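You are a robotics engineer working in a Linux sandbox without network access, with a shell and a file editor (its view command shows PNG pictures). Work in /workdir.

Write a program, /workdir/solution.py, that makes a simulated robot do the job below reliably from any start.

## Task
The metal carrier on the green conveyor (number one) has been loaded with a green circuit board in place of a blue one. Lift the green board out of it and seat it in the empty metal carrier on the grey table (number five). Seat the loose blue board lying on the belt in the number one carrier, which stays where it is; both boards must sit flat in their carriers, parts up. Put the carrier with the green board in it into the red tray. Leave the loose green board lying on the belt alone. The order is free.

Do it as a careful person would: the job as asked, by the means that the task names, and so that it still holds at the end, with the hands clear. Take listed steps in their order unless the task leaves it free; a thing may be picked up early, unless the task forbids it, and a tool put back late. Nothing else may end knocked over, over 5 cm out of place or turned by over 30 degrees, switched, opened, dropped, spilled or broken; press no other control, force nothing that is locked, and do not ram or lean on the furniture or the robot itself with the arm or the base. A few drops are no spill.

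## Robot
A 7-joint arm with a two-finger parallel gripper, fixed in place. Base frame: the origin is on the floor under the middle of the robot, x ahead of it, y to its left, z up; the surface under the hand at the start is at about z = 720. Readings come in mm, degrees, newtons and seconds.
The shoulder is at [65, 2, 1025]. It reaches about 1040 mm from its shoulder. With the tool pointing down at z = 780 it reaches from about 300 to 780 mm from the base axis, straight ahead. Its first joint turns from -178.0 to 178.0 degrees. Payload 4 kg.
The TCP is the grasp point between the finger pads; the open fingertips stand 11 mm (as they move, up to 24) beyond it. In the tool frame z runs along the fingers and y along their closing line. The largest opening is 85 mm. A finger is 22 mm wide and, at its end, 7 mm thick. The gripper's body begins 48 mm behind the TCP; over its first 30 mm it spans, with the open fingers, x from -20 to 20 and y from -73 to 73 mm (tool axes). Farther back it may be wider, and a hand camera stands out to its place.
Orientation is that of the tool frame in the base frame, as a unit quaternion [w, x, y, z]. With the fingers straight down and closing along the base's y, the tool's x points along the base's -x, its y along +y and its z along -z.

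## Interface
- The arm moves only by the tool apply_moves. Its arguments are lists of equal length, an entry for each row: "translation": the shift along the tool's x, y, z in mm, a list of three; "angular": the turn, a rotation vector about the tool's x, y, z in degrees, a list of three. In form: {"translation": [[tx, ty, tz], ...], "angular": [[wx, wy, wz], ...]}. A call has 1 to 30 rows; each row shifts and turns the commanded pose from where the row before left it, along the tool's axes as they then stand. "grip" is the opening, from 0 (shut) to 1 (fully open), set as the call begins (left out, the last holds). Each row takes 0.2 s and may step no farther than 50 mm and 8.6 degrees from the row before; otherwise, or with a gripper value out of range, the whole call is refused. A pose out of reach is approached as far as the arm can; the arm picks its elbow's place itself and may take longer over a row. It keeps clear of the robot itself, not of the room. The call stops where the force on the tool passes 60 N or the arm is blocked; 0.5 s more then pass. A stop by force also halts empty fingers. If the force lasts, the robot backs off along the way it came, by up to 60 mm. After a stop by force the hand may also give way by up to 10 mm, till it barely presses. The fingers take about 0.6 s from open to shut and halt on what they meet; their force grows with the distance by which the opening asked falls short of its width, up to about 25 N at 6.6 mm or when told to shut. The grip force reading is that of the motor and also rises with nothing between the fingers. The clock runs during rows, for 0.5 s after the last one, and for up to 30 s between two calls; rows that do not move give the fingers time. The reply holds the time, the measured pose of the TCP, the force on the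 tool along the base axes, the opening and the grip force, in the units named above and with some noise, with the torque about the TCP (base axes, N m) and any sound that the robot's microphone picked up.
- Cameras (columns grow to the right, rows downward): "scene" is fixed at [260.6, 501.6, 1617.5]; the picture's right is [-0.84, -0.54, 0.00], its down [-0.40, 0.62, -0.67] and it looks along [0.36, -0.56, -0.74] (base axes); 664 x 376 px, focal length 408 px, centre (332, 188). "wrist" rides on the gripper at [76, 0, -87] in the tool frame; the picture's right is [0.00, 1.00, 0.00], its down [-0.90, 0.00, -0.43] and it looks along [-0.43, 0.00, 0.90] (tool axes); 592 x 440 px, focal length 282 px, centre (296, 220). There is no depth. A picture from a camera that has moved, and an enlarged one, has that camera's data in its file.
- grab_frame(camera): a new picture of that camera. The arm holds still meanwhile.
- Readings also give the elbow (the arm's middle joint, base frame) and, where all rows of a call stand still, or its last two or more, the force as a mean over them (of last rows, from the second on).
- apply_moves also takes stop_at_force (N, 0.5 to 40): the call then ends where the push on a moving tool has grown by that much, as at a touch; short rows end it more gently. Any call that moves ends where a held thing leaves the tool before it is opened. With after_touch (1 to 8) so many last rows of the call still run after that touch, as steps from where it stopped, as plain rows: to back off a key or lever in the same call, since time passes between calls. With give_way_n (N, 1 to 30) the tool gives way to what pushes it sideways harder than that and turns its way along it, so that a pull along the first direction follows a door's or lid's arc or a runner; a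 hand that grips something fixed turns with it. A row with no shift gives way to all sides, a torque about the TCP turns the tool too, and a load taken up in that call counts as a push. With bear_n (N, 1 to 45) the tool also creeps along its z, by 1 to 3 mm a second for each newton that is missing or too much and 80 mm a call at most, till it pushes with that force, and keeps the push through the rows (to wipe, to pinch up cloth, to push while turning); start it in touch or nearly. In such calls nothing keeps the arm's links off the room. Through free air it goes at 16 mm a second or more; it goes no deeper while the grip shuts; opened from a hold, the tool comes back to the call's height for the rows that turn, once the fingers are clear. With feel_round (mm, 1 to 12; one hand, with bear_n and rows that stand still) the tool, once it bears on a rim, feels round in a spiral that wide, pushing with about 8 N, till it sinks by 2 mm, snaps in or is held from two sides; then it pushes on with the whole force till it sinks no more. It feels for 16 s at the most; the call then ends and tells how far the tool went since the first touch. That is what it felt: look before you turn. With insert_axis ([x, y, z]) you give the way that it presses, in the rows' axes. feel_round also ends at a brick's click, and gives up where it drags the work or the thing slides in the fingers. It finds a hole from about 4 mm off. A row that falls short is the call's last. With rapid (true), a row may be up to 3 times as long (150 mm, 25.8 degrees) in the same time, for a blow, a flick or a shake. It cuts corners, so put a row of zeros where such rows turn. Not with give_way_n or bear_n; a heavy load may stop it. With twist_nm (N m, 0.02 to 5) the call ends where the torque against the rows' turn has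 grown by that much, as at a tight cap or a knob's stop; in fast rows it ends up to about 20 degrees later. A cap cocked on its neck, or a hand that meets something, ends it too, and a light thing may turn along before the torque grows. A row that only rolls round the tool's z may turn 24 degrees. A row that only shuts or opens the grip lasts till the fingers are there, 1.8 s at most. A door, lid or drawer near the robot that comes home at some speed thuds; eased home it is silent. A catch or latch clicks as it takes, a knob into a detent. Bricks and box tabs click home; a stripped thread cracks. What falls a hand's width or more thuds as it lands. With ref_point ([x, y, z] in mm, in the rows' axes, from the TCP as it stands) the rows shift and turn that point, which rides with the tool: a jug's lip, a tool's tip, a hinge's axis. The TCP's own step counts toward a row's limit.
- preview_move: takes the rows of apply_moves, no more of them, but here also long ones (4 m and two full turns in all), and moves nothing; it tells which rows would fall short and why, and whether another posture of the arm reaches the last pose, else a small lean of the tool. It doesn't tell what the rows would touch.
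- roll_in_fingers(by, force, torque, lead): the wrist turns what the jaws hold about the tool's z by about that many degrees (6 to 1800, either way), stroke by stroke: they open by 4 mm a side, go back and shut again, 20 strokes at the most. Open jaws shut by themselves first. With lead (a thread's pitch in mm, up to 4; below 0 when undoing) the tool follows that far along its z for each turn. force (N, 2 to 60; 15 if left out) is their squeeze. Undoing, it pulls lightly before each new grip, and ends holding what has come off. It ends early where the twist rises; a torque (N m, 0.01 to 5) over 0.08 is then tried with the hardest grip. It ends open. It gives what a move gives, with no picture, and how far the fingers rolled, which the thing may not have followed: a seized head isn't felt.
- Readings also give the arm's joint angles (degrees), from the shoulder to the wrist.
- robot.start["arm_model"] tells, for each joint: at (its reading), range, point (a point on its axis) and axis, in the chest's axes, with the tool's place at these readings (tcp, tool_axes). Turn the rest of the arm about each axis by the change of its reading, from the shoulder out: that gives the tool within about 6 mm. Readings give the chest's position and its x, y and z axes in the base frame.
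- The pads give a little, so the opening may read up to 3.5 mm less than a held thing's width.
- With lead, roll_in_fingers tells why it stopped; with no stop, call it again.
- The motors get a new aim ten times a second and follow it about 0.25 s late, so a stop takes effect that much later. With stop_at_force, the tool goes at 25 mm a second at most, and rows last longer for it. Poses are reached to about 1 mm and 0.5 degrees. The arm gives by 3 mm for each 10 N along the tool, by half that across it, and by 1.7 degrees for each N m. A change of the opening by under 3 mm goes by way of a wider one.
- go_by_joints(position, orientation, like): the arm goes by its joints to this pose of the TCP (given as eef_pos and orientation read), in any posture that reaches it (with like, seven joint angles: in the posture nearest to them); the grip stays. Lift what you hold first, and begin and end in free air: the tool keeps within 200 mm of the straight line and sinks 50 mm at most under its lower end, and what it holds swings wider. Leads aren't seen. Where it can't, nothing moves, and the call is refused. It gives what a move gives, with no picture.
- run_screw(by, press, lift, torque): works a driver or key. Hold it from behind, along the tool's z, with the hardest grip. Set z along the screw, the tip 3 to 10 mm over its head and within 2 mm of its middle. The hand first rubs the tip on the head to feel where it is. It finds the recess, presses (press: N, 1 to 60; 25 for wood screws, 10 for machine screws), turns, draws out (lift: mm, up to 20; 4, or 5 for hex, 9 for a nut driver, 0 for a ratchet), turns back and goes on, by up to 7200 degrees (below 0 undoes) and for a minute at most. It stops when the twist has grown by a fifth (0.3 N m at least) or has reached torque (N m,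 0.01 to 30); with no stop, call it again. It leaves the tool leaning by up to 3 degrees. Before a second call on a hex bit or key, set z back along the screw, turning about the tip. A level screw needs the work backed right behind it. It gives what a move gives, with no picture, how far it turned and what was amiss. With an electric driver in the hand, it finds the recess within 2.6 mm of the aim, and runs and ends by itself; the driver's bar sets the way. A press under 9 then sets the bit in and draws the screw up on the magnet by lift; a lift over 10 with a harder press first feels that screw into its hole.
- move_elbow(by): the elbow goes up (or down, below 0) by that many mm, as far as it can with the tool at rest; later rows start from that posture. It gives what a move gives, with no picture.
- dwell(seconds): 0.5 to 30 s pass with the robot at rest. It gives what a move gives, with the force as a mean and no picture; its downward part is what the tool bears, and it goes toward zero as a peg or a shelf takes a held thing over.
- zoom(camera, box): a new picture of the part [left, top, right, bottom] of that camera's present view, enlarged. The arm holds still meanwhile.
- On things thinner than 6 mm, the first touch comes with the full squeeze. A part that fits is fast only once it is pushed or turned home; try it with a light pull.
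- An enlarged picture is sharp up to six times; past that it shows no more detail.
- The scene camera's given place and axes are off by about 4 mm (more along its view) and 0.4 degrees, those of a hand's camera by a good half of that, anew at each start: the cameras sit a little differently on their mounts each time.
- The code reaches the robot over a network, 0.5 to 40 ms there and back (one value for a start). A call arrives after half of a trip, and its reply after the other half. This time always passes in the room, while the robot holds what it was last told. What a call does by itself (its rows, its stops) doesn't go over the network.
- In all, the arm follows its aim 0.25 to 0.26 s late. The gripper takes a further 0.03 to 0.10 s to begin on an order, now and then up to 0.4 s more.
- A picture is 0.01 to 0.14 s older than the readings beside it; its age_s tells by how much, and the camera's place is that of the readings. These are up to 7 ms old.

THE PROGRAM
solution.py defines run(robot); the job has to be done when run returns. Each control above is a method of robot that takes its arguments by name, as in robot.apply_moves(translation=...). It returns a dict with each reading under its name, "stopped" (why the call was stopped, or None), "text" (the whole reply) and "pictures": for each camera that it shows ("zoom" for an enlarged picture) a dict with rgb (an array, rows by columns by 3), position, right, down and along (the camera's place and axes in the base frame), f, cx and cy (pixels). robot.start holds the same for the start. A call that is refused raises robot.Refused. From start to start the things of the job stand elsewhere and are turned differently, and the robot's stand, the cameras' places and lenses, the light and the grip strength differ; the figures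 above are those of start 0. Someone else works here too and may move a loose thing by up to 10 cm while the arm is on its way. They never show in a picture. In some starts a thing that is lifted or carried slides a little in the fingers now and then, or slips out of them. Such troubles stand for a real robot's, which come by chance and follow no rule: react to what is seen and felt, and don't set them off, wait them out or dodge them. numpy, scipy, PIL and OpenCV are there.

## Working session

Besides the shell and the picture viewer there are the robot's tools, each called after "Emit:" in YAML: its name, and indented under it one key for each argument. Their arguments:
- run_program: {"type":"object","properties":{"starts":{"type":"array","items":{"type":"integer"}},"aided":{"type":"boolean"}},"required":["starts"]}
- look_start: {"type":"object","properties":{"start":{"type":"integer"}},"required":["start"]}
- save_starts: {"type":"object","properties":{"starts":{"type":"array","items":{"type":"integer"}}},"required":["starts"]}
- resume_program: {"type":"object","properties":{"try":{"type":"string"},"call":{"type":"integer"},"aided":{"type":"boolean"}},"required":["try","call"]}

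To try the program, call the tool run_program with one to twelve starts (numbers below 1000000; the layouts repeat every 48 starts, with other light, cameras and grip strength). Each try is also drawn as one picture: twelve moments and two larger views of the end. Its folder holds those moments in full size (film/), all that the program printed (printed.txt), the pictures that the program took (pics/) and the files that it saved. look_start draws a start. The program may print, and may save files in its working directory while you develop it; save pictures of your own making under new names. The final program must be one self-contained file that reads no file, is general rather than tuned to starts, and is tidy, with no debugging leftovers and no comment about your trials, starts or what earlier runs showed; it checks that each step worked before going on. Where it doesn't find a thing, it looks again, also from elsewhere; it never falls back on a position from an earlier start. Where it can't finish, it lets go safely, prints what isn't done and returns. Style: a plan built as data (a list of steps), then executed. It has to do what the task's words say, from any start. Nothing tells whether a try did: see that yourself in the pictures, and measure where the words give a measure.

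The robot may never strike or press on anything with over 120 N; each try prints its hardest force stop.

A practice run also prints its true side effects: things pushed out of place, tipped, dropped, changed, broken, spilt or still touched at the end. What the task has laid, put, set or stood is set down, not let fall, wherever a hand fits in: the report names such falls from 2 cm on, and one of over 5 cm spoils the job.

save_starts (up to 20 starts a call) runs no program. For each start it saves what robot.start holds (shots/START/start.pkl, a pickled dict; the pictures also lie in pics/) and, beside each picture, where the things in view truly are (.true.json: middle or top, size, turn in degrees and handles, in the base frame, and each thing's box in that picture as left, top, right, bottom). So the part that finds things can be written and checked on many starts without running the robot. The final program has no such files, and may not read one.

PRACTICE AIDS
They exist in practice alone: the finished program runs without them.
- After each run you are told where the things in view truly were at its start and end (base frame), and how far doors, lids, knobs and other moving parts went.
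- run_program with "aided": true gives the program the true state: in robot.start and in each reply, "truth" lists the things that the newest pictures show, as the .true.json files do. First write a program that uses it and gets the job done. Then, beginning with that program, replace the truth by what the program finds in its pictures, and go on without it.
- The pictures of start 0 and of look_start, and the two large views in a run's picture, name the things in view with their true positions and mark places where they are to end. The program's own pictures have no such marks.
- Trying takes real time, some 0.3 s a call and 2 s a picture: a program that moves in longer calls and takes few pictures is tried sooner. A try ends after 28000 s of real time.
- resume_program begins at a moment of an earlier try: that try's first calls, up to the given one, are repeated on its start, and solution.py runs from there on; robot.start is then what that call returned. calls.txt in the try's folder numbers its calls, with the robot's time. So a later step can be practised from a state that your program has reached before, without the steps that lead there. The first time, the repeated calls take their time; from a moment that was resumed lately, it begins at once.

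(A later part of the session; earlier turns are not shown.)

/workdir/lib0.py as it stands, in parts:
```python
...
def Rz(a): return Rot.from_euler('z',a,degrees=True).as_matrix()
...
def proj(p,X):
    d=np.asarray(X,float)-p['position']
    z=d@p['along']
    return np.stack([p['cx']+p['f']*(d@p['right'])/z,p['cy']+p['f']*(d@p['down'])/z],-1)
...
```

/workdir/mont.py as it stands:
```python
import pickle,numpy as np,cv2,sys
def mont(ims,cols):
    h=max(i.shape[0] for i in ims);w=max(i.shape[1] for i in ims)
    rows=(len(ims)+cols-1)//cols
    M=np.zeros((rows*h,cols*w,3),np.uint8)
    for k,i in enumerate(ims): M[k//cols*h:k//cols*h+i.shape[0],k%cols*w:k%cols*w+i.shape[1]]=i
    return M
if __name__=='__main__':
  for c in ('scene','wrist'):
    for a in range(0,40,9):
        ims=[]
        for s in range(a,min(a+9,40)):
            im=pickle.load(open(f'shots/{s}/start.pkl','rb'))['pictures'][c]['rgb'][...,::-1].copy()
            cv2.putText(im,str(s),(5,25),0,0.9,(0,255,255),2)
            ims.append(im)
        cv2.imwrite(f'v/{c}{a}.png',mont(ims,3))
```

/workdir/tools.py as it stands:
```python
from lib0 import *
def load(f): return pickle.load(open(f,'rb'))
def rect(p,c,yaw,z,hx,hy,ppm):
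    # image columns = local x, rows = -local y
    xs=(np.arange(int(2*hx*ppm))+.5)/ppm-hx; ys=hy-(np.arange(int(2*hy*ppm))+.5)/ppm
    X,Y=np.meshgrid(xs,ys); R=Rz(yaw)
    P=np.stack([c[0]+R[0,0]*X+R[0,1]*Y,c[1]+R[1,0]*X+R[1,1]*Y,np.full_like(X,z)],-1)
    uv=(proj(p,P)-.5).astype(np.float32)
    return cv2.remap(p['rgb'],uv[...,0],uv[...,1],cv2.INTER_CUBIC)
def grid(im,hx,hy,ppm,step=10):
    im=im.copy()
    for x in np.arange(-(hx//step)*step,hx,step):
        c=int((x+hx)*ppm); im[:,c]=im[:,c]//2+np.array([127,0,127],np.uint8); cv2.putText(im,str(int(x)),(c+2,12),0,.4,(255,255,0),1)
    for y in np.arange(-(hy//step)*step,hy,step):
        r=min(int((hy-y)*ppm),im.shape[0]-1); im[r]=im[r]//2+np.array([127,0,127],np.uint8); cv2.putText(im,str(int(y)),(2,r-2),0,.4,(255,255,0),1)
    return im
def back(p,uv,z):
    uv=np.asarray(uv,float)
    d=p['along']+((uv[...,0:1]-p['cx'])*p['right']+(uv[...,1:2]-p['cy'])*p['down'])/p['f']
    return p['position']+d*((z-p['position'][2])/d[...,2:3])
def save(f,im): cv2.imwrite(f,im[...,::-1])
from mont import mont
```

View /workdir/v/a.png

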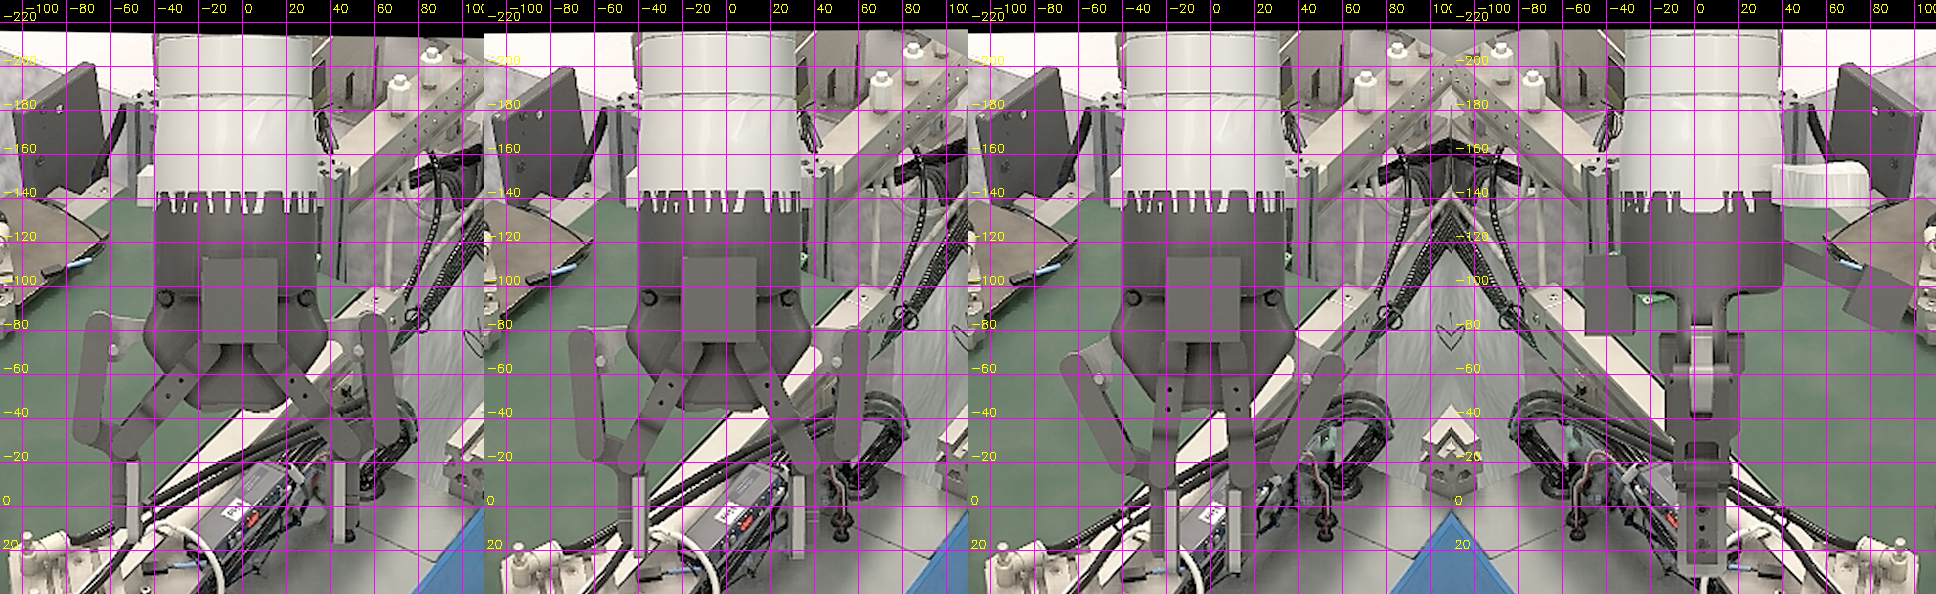

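View /workdir/v/b.png

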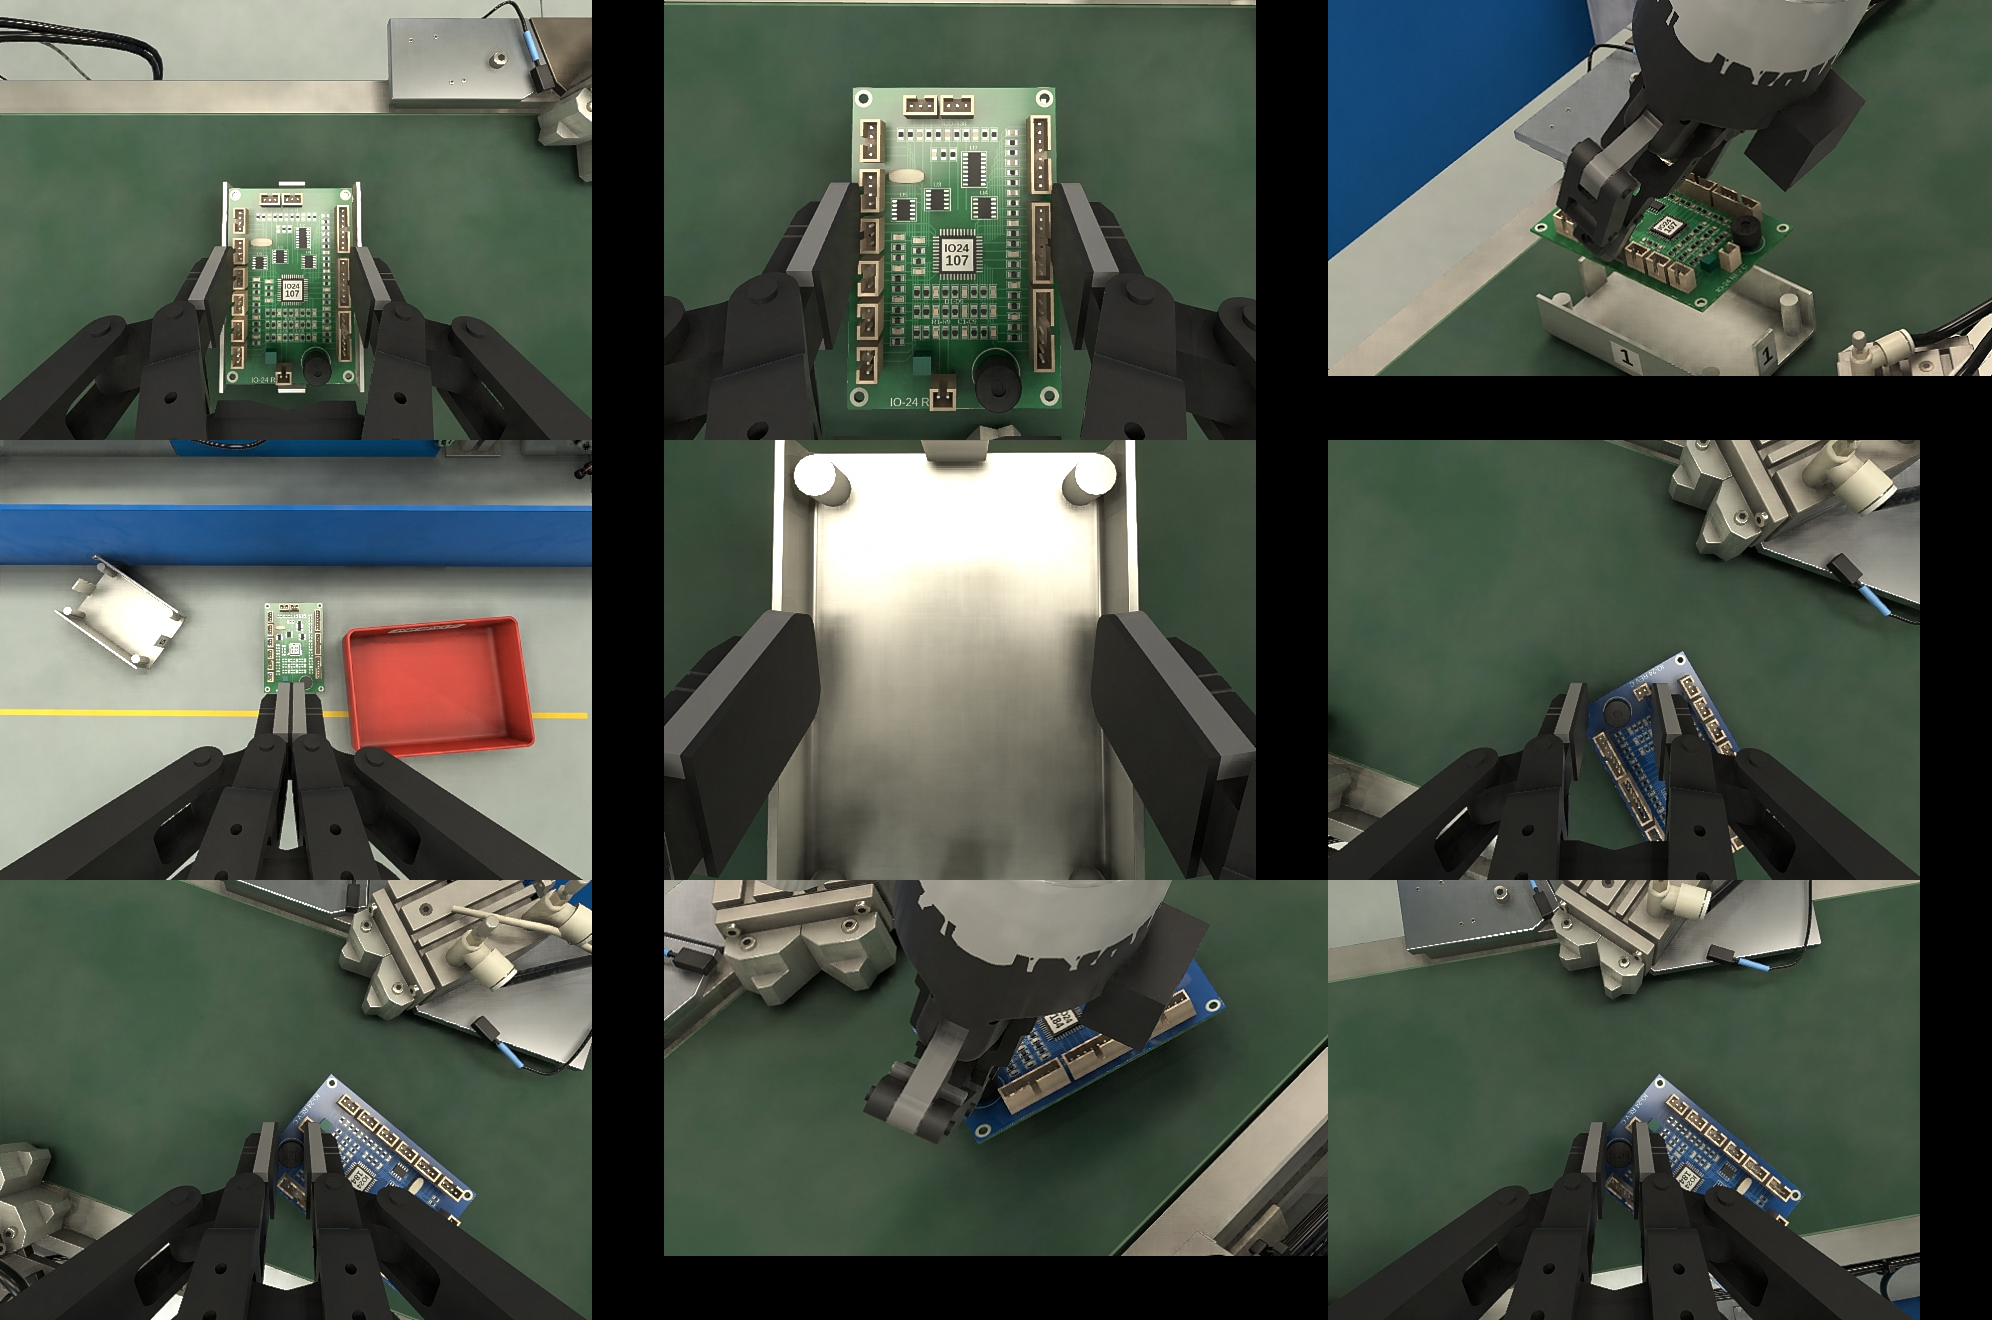

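```bash
cd /workdir; mkdir -p src; cat > src/a_geo.py <<'E'
import itertools
from collections import namedtuple

import cv2
import numpy as np
from scipy.optimize import least_squares
from scipy.spatial.transform import Rotation

# ---------------------------------------------------------------- poses (4 x 4, mm and degrees)


def shift(x=0.0, y=0.0, z=0.0):
    pose = np.eye(4)
    pose[:3, 3] = x, y, z
    return pose


def turn(x=0.0, y=0.0, z=0.0):
    pose = np.eye(4)
    pose[:3, :3] = Rotation.from_rotvec([x, y, z], degrees=True).as_matrix()
    return pose


def flat(x, y, z, yaw):
    c, s = np.cos(np.radians(yaw)), np.sin(np.radians(yaw))
    return np.array([[c, -s, 0, x], [s, c, 0, y], [0, 0, 1, z], [0, 0, 0, 1.0]])


def inv(pose):
    return np.linalg.inv(pose)


def put(pose, points):
    return np.asarray(points, float) @ pose[:3, :3].T + pose[:3, 3]


def yaw_of(pose):
    return np.degrees(np.arctan2(pose[1, 0], pose[0, 0]))


def tilt_of(pose):
    return np.degrees(np.arccos(min(1.0, abs(pose[2, 2]))))


def wrap(angle, period=360):
    return (angle + period / 2) % period - period / 2


def twist(pose):
    return Rotation.from_matrix(pose[:3, :3]).as_rotvec(degrees=True)


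def apart(a, b):
    return np.linalg.norm(a[:2, 3] - b[:2, 3])


def between(a, b, share):
    pose = a @ turn(*(share * twist(inv(a) @ b)))
    pose[:3, 3] = a[:3, 3] + share * (b[:3, 3] - a[:3, 3])
    return pose


def cuboid(x, y, z):
    return np.array(list(itertools.product(x, y, z)), float)


E
cat > geom1.py <<'E'
from tools import *
from scipy.optimize import least_squares
from scipy.ndimage import map_coordinates,gaussian_filter
H=np.array([[a*27.5,b*43.5,1.6] for a in(-1,1) for b in(-1,1)])
def ringfit(p,R,t,hw):
    g=gaussian_filter(p['rgb'][...,0].astype(float),.7)
    th=np.linspace(0,2*np.pi,24,endpoint=False);out=[]
    for h in H:
        best=None;c=np.zeros(2)
        for rng,st in ((hw,.4),(.5,.1),(.12,.02)):
            o=np.arange(-rng,rng+1e-9,st);O=np.array([(a,b) for a in o for b in o])+c
            def ring(r):
                P=h+np.concatenate([O[:,None,:]+r*np.stack([np.cos(th),np.sin(th)],1)[None],np.zeros((len(O),24,1))],2)
                uv=proj(p,P@R.T+t)-.5
                return map_coordinates(g,[uv[...,1],uv[...,0]],order=1)
            s=np.tanh((ring(2.3)-ring(3.1))/120).mean(1); c=O[s.argmax()]
        out.append(proj(p,(h+[*c,0])@R.T+t))
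    return np.array(out)
def pnp(p,c,yaw,hw=6):
    R=Rz(yaw);t=np.array(c,float)
    for k in range(2):
        uv=ringfit(p,R,t,hw if k==0 else 1)
        f=lambda x:np.r_[(proj(p,H@(Rot.from_rotvec(x[3:]).as_matrix()@R).T+t+x[:3])-uv).ravel(),x[3:5]*20]
        r=least_squares(f,np.zeros(6));x=r.x
        R=Rot.from_rotvec(x[3:]).as_matrix()@R;t=t+x[:3]
    print(t.round(2),Rot.from_matrix(R).as_euler('xyz',degrees=True).round(2),np.abs(r.fun[:8]).max().round(2))
    return R,t
def rect6(p,R,t,z,hx,hy,ppm):
    xs=(np.arange(int(2*hx*ppm))+.5)/ppm-hx; ys=hy-(np.arange(int(2*hy*ppm))+.5)/ppm
    X,Y=np.meshgrid(xs,ys);P=np.stack([X,Y,np.full_like(X,z)],-1)@R.T+t
    uv=(proj(p,P)-.5).astype(np.float32)
    return cv2.remap(p['rgb'],uv[...,0],uv[...,1],cv2.INTER_CUBIC)
if __name__=='__main__':
    D='runs/004_start0/'
    V=[]
    for n,c,y in (('z_c1b',[853,-48,873],-90),('z_c1',[853,-48,873],-90),('z_bl',[805,259,851],140),('s_c1',[853,-48,873],-90),('s_bl',[805,259,851],140)):
        p=load(D+n+'.pkl');V.append((p,*pnp(p,c,y,6 if n[0]=='z' else 12)))
    pickle.dump(V,open('bviews.pkl','wb'))
    ims=[grid(rect6(*V[0],1.6,36,52,9),36,52,9,5),grid(rect6(*V[0],8.6,36,52,9),36,52,9,5),grid(rect6(*V[4],8.6,36,52,9),36,52,9,5)]
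    save('v/a.png',mont(ims,3))
E
python3 geom1.py
```

```text
[853.8  -45.08 873.01] [  0.1   -0.23 -90.05] 0.04
[855.18 -47.16 875.04] [-4.200e-01  6.000e-02 -9.027e+01] 0.31
[806.08 261.42 851.83] [ 4.1000e-01 -4.0000e-02  1.3947e+02] 0.15
[857.67 -46.67 865.53] [  0.28   0.23 -89.71] 0.1
[808.39 260.71 845.44] [-2.8000e-01 -2.0000e-02  1.3991e+02] 0.03
```

View /workdir/v/a.png

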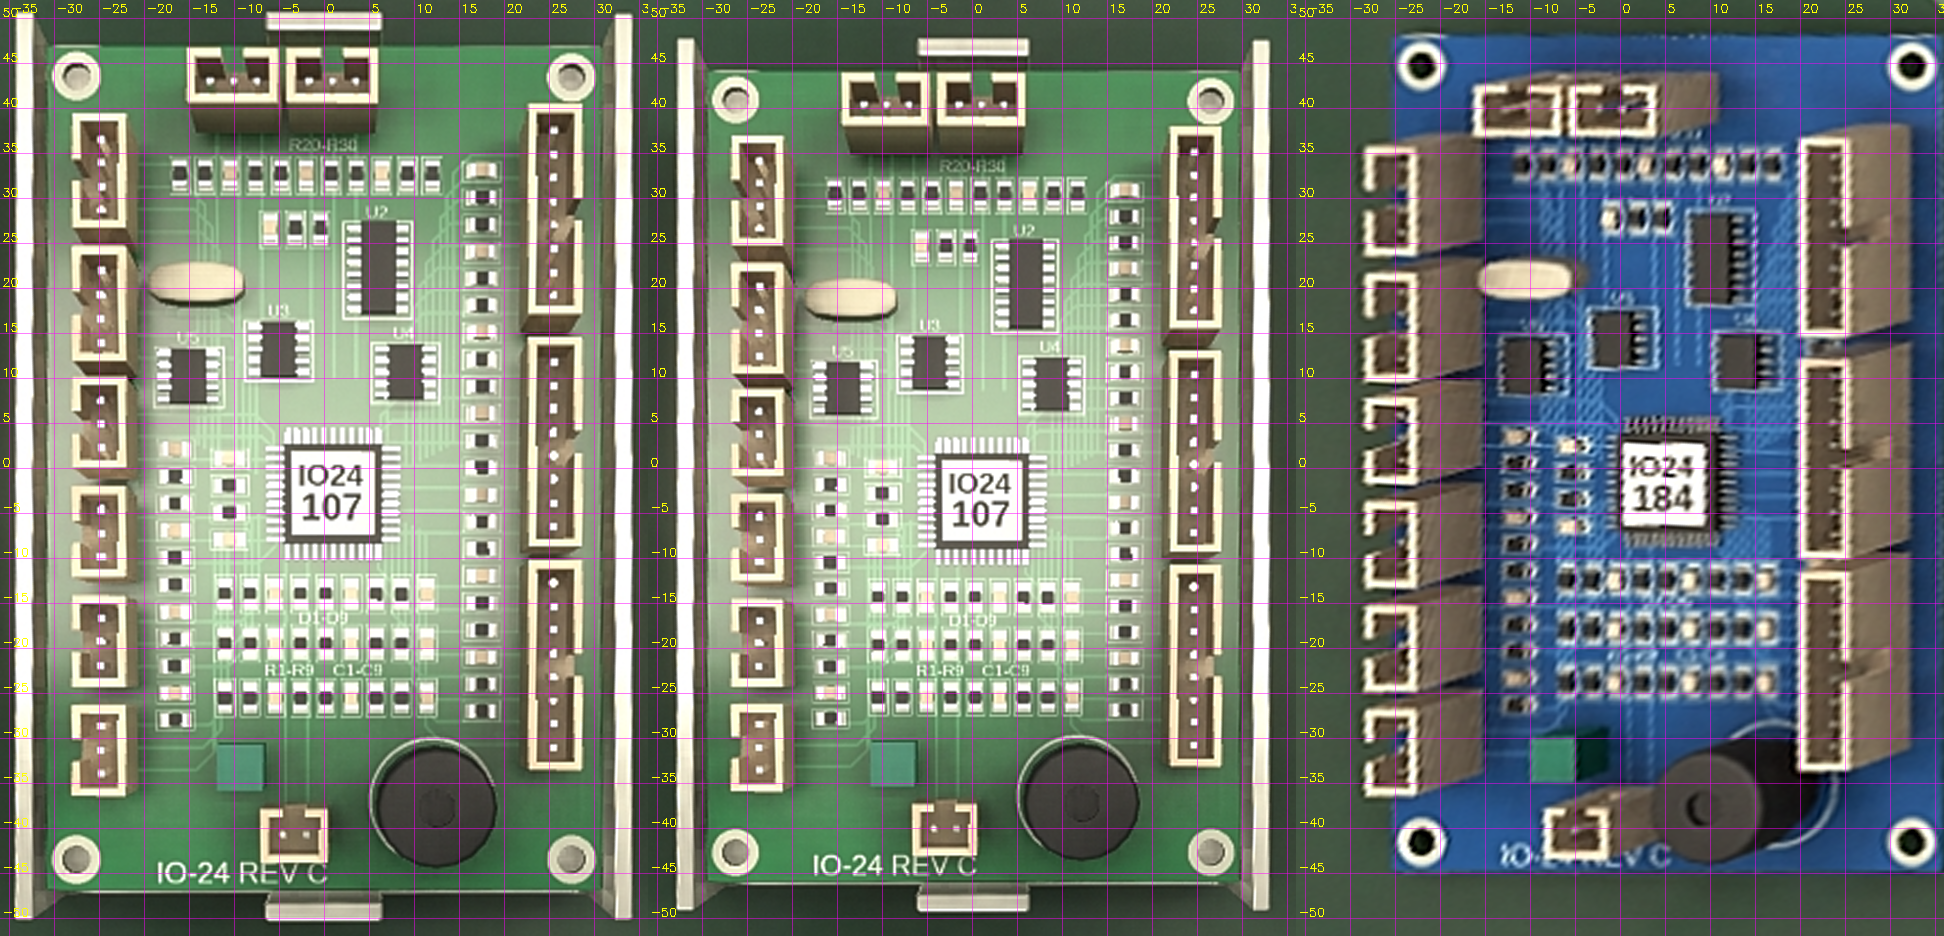

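```bash
cd /workdir; cat > geom2.py <<'E'
from geom1 import *
from scipy.optimize import minimize
V=pickle.load(open('bviews.pkl','rb')); V=[V[i] for i in (0,2,3,4)]
G=[gaussian_filter(p['rgb'][...,0].astype(float),.5) for p,_,_ in V]
def outline(x,y,sx,sy,z,rnd):
    if rnd:
        th=np.linspace(0,2*np.pi,40,endpoint=False);return np.stack([x+sx/2*np.cos(th),y+sx/2*np.sin(th),z+0*th],1)
    t=np.linspace(-.45,.45,14);o=np.ones(14)*.5
    u=np.r_[t,t,o,-o];v=np.r_[o,-o,t,t]
    return np.stack([x+sx*u,y+sy*v,z+0*u],1)
def sc(v,rnd,sign,views):
    s=0
    for i in views:
        (p,R,t),g=V[i],G[i]
        I=[]
        for d in(-.6,.6):
            uv=proj(p,outline(v[0],v[1],v[2]+d,v[3]+d,v[4],rnd)@R.T+t)-.5
            I.append(map_coordinates(g,[uv[...,1],uv[...,0]],order=1))
        s+=np.tanh(sign*(I[0]-I[1])/100).mean()
    return -s/len(views)
F=[(-24,y,5.75,9.9,10.6,0,1) for y in(-31,-19,-7,5,17.5,30.5)]+[(24,y,5.75,22.4,10.6,0,1) for y in(-22,1.5,25.5)]+[(-9.5,39.5,9.9,5.75,10.6,0,1),(1,39.5,9.9,5.75,10.6,0,1),(-3,-40,7.4,5.75,10.6,0,1)]
F+=[(6,22,3.9,10,3.1,0,-1),(-5,13,3.9,6,3.1,0,-1),(-14.3,10,3.9,6,3.1,0,-1),(9,10.7,3.9,6,3.1,0,-1),(.8,-2.8,9,9,3.1,0,1),(.8,-2.8,10.8,10.8,3.1,0,-1),(11.8,-36.5,12.5,12.5,12.1,1,-1),(27.5,43.5,5.4,5.4,1.6,1,1),(27.5,43.5,3,3,1.6,1,-1)]
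for f in F:
    best=None
    for dz in(-1,0,1):
      for dy in(-.7,0,.7):
        x0=np.array(f[:5],float)+[0,dy,0,0,dz]
        r=minimize(sc,x0,args=(f[5],f[6],range(4)),method='Nelder-Mead',options=dict(initial_simplex=x0+np.vstack([np.zeros(5),np.eye(5)*.3]),xatol=.02,fatol=1e-3))
        if best is None or r.fun<best.fun: best=r
    print(best.x.round(2),round(best.fun,2))
# carrier
D='runs/004_start0/'
ims=[grid(rect(load(D+n+'.pkl'),[541,173],-34,z,45,60,7),45,60,7,5) for n,z in(('z_c5',746),('z_c5',743))]
ims.append(grid(rect(load('runs/008_start0/g3.pkl'),[470,-133],-85,755,95,80,3.5),95,80,3.5,10))
save('v/a.png',mont(ims,3))
E
python3 geom2.py
```

```text
[-23.52 -30.92   5.77   9.7   11.05] -0.79
[-23.51 -19.44   5.78   9.63  11.07] -0.76
[-23.51  -7.89   5.78   9.63  11.04] -0.74
[-23.49   3.58   5.72   9.68  11.01] -0.72
[-23.5   17.21   5.88   9.88  11.02] -0.51
[-23.5   29.05   5.85  10.02  10.94] -0.52
[ 24.53 -21.97   5.82  22.17  11.07] -0.78
[24.51  1.56  5.79 22.14 11.05] -0.75
[24.51 26.02  5.8  22.11 11.04] -0.77
[-9.51 40.13  9.65  5.83 11.  ] -0.73
[ 1.03 40.1   9.66  5.79 11.02] -0.77
[ -3.   -39.96   7.23   5.87  11.06] -0.75
[ 6.   22.08  3.9  10.22  2.  ] -0.5
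[-5.02 13.07  3.83  6.26  1.91] -0.55
[-15.04  10.1    4.03   6.27   2.  ] -0.49
[ 9.04 10.52  3.83  6.1   1.78] -0.54
[ 0.96 -2.96  9.18  9.19  3.28] -0.88
[ 0.98 -2.95 11.24 11.27  2.69] -0.41
[ 12.02 -36.91  13.02  11.96  10.83] -0.19
[27.51 43.47  5.32  5.71  1.62] -0.77
[27.53 43.53  3.05  3.08  1.55] -0.77
```

View /workdir/v/a.png

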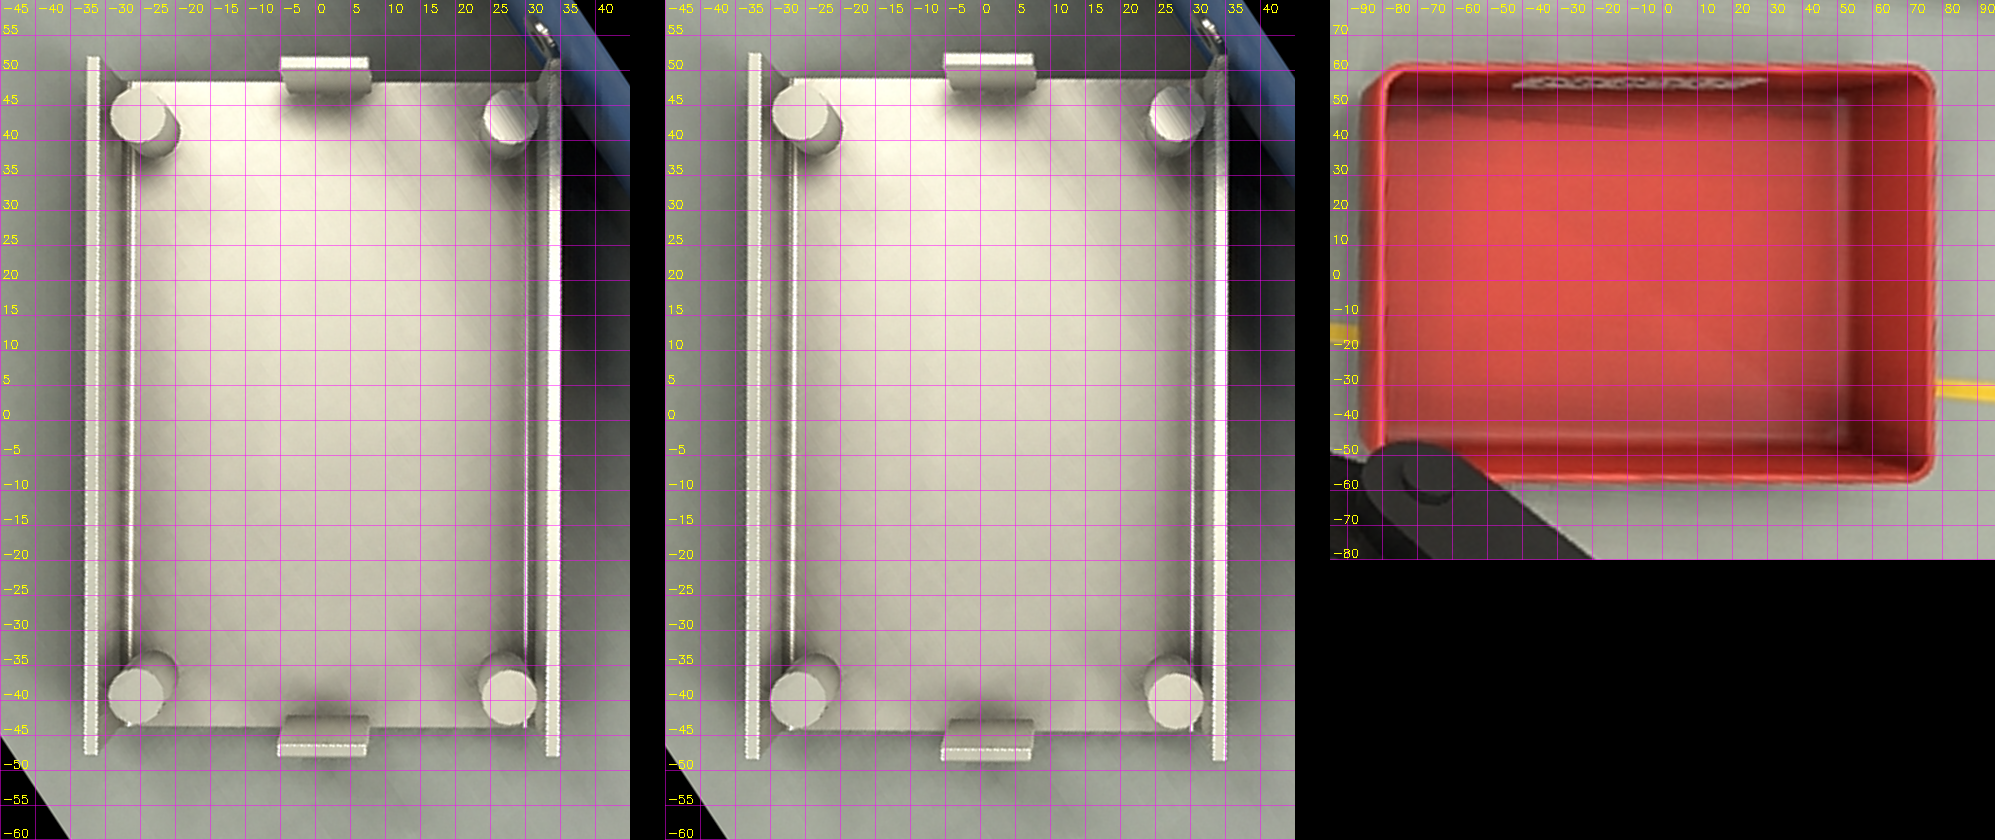

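```bash
cd /workdir; cat > clamp.py <<'E'
from tools import *
from scipy.ndimage import uniform_filter, median_filter
def corr(p):
    q=dict(p); q['position']=p['position']+2.9*p['right']+.8*p['down']; return q
def sweep(V,c,hx,hy,ppm,Z):
    S=[];G=[]
    for p in V:
        q=dict(p); g=cv2.cvtColor(p['rgb'],cv2.COLOR_RGB2GRAY).astype(np.float32); m=np.ones_like(g)
        g=np.log(g+15); g=g-cv2.GaussianBlur(g,(0,0),4); q['rgb']=np.dstack([g,m]);G.append(q)
    for z in Z:
        I=[];M=[]
        for q in G:
            r=rect(q,c,0,z,hx,hy,ppm);w=r[...,1]>.99
            g=r[...,0]; g=g/np.sqrt(uniform_filter(g*g,9)+.002); I.append(g*w);M.append(w)
        I=np.array(I);n=np.array(M).sum(0)
        S.append(uniform_filter((I.sum(0)**2-(I**2).sum(0))/np.maximum(n*(n-1),6),7))
    S=np.array(S);H=Z[S.argmax(0)];C=S.max(0)
    col=cv2.applyColorMap(np.clip((median_filter(H,5)-Z[0])/(Z[-1]-Z[0])*255,0,255).astype(np.uint8),cv2.COLORMAP_TURBO)[...,::-1].copy();col[C<.25]=0
    return col
V=[corr(load(f'runs/008_start0/cz{n}.pkl')) for n in range(6)]
Z=np.arange(845,925,1.5)
c=[595+150,485-550]
col=cv2.resize(sweep(V,c,90,110,2,Z),None,fx=2,fy=2,interpolation=0)
bar=cv2.applyColorMap(np.linspace(255,0,col.shape[0]).astype(np.uint8)[:,None].repeat(60,1),cv2.COLORMAP_TURBO)[...,::-1].copy()
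for z in range(850,925,5): cv2.putText(bar,str(z),(5,int((Z[-1]-z)/(Z[-1]-Z[0])*col.shape[0])+4),0,.5,(0,0,0),1)
save('v/a.png',np.hstack([grid(rect(V[0],c,0,885,90,110,4),90,110,4,20),grid(col,90,110,4,20),bar]))
ims=[grid(rect(corr(load(f)),[595+350,485-200],0,875,110,150,3),110,150,3,20) for f in('runs/004_start0/w_bl.pkl','runs/008_start0/b4.pkl')]
ims.append(grid(rect(corr(load('runs/007_start0/v22.pkl')),[595+150,485-100],0,875,110,150,3),110,150,3,20))
save('v/b.png',mont(ims,3))
E
python3 clamp.py
```

```text
(no output)
```

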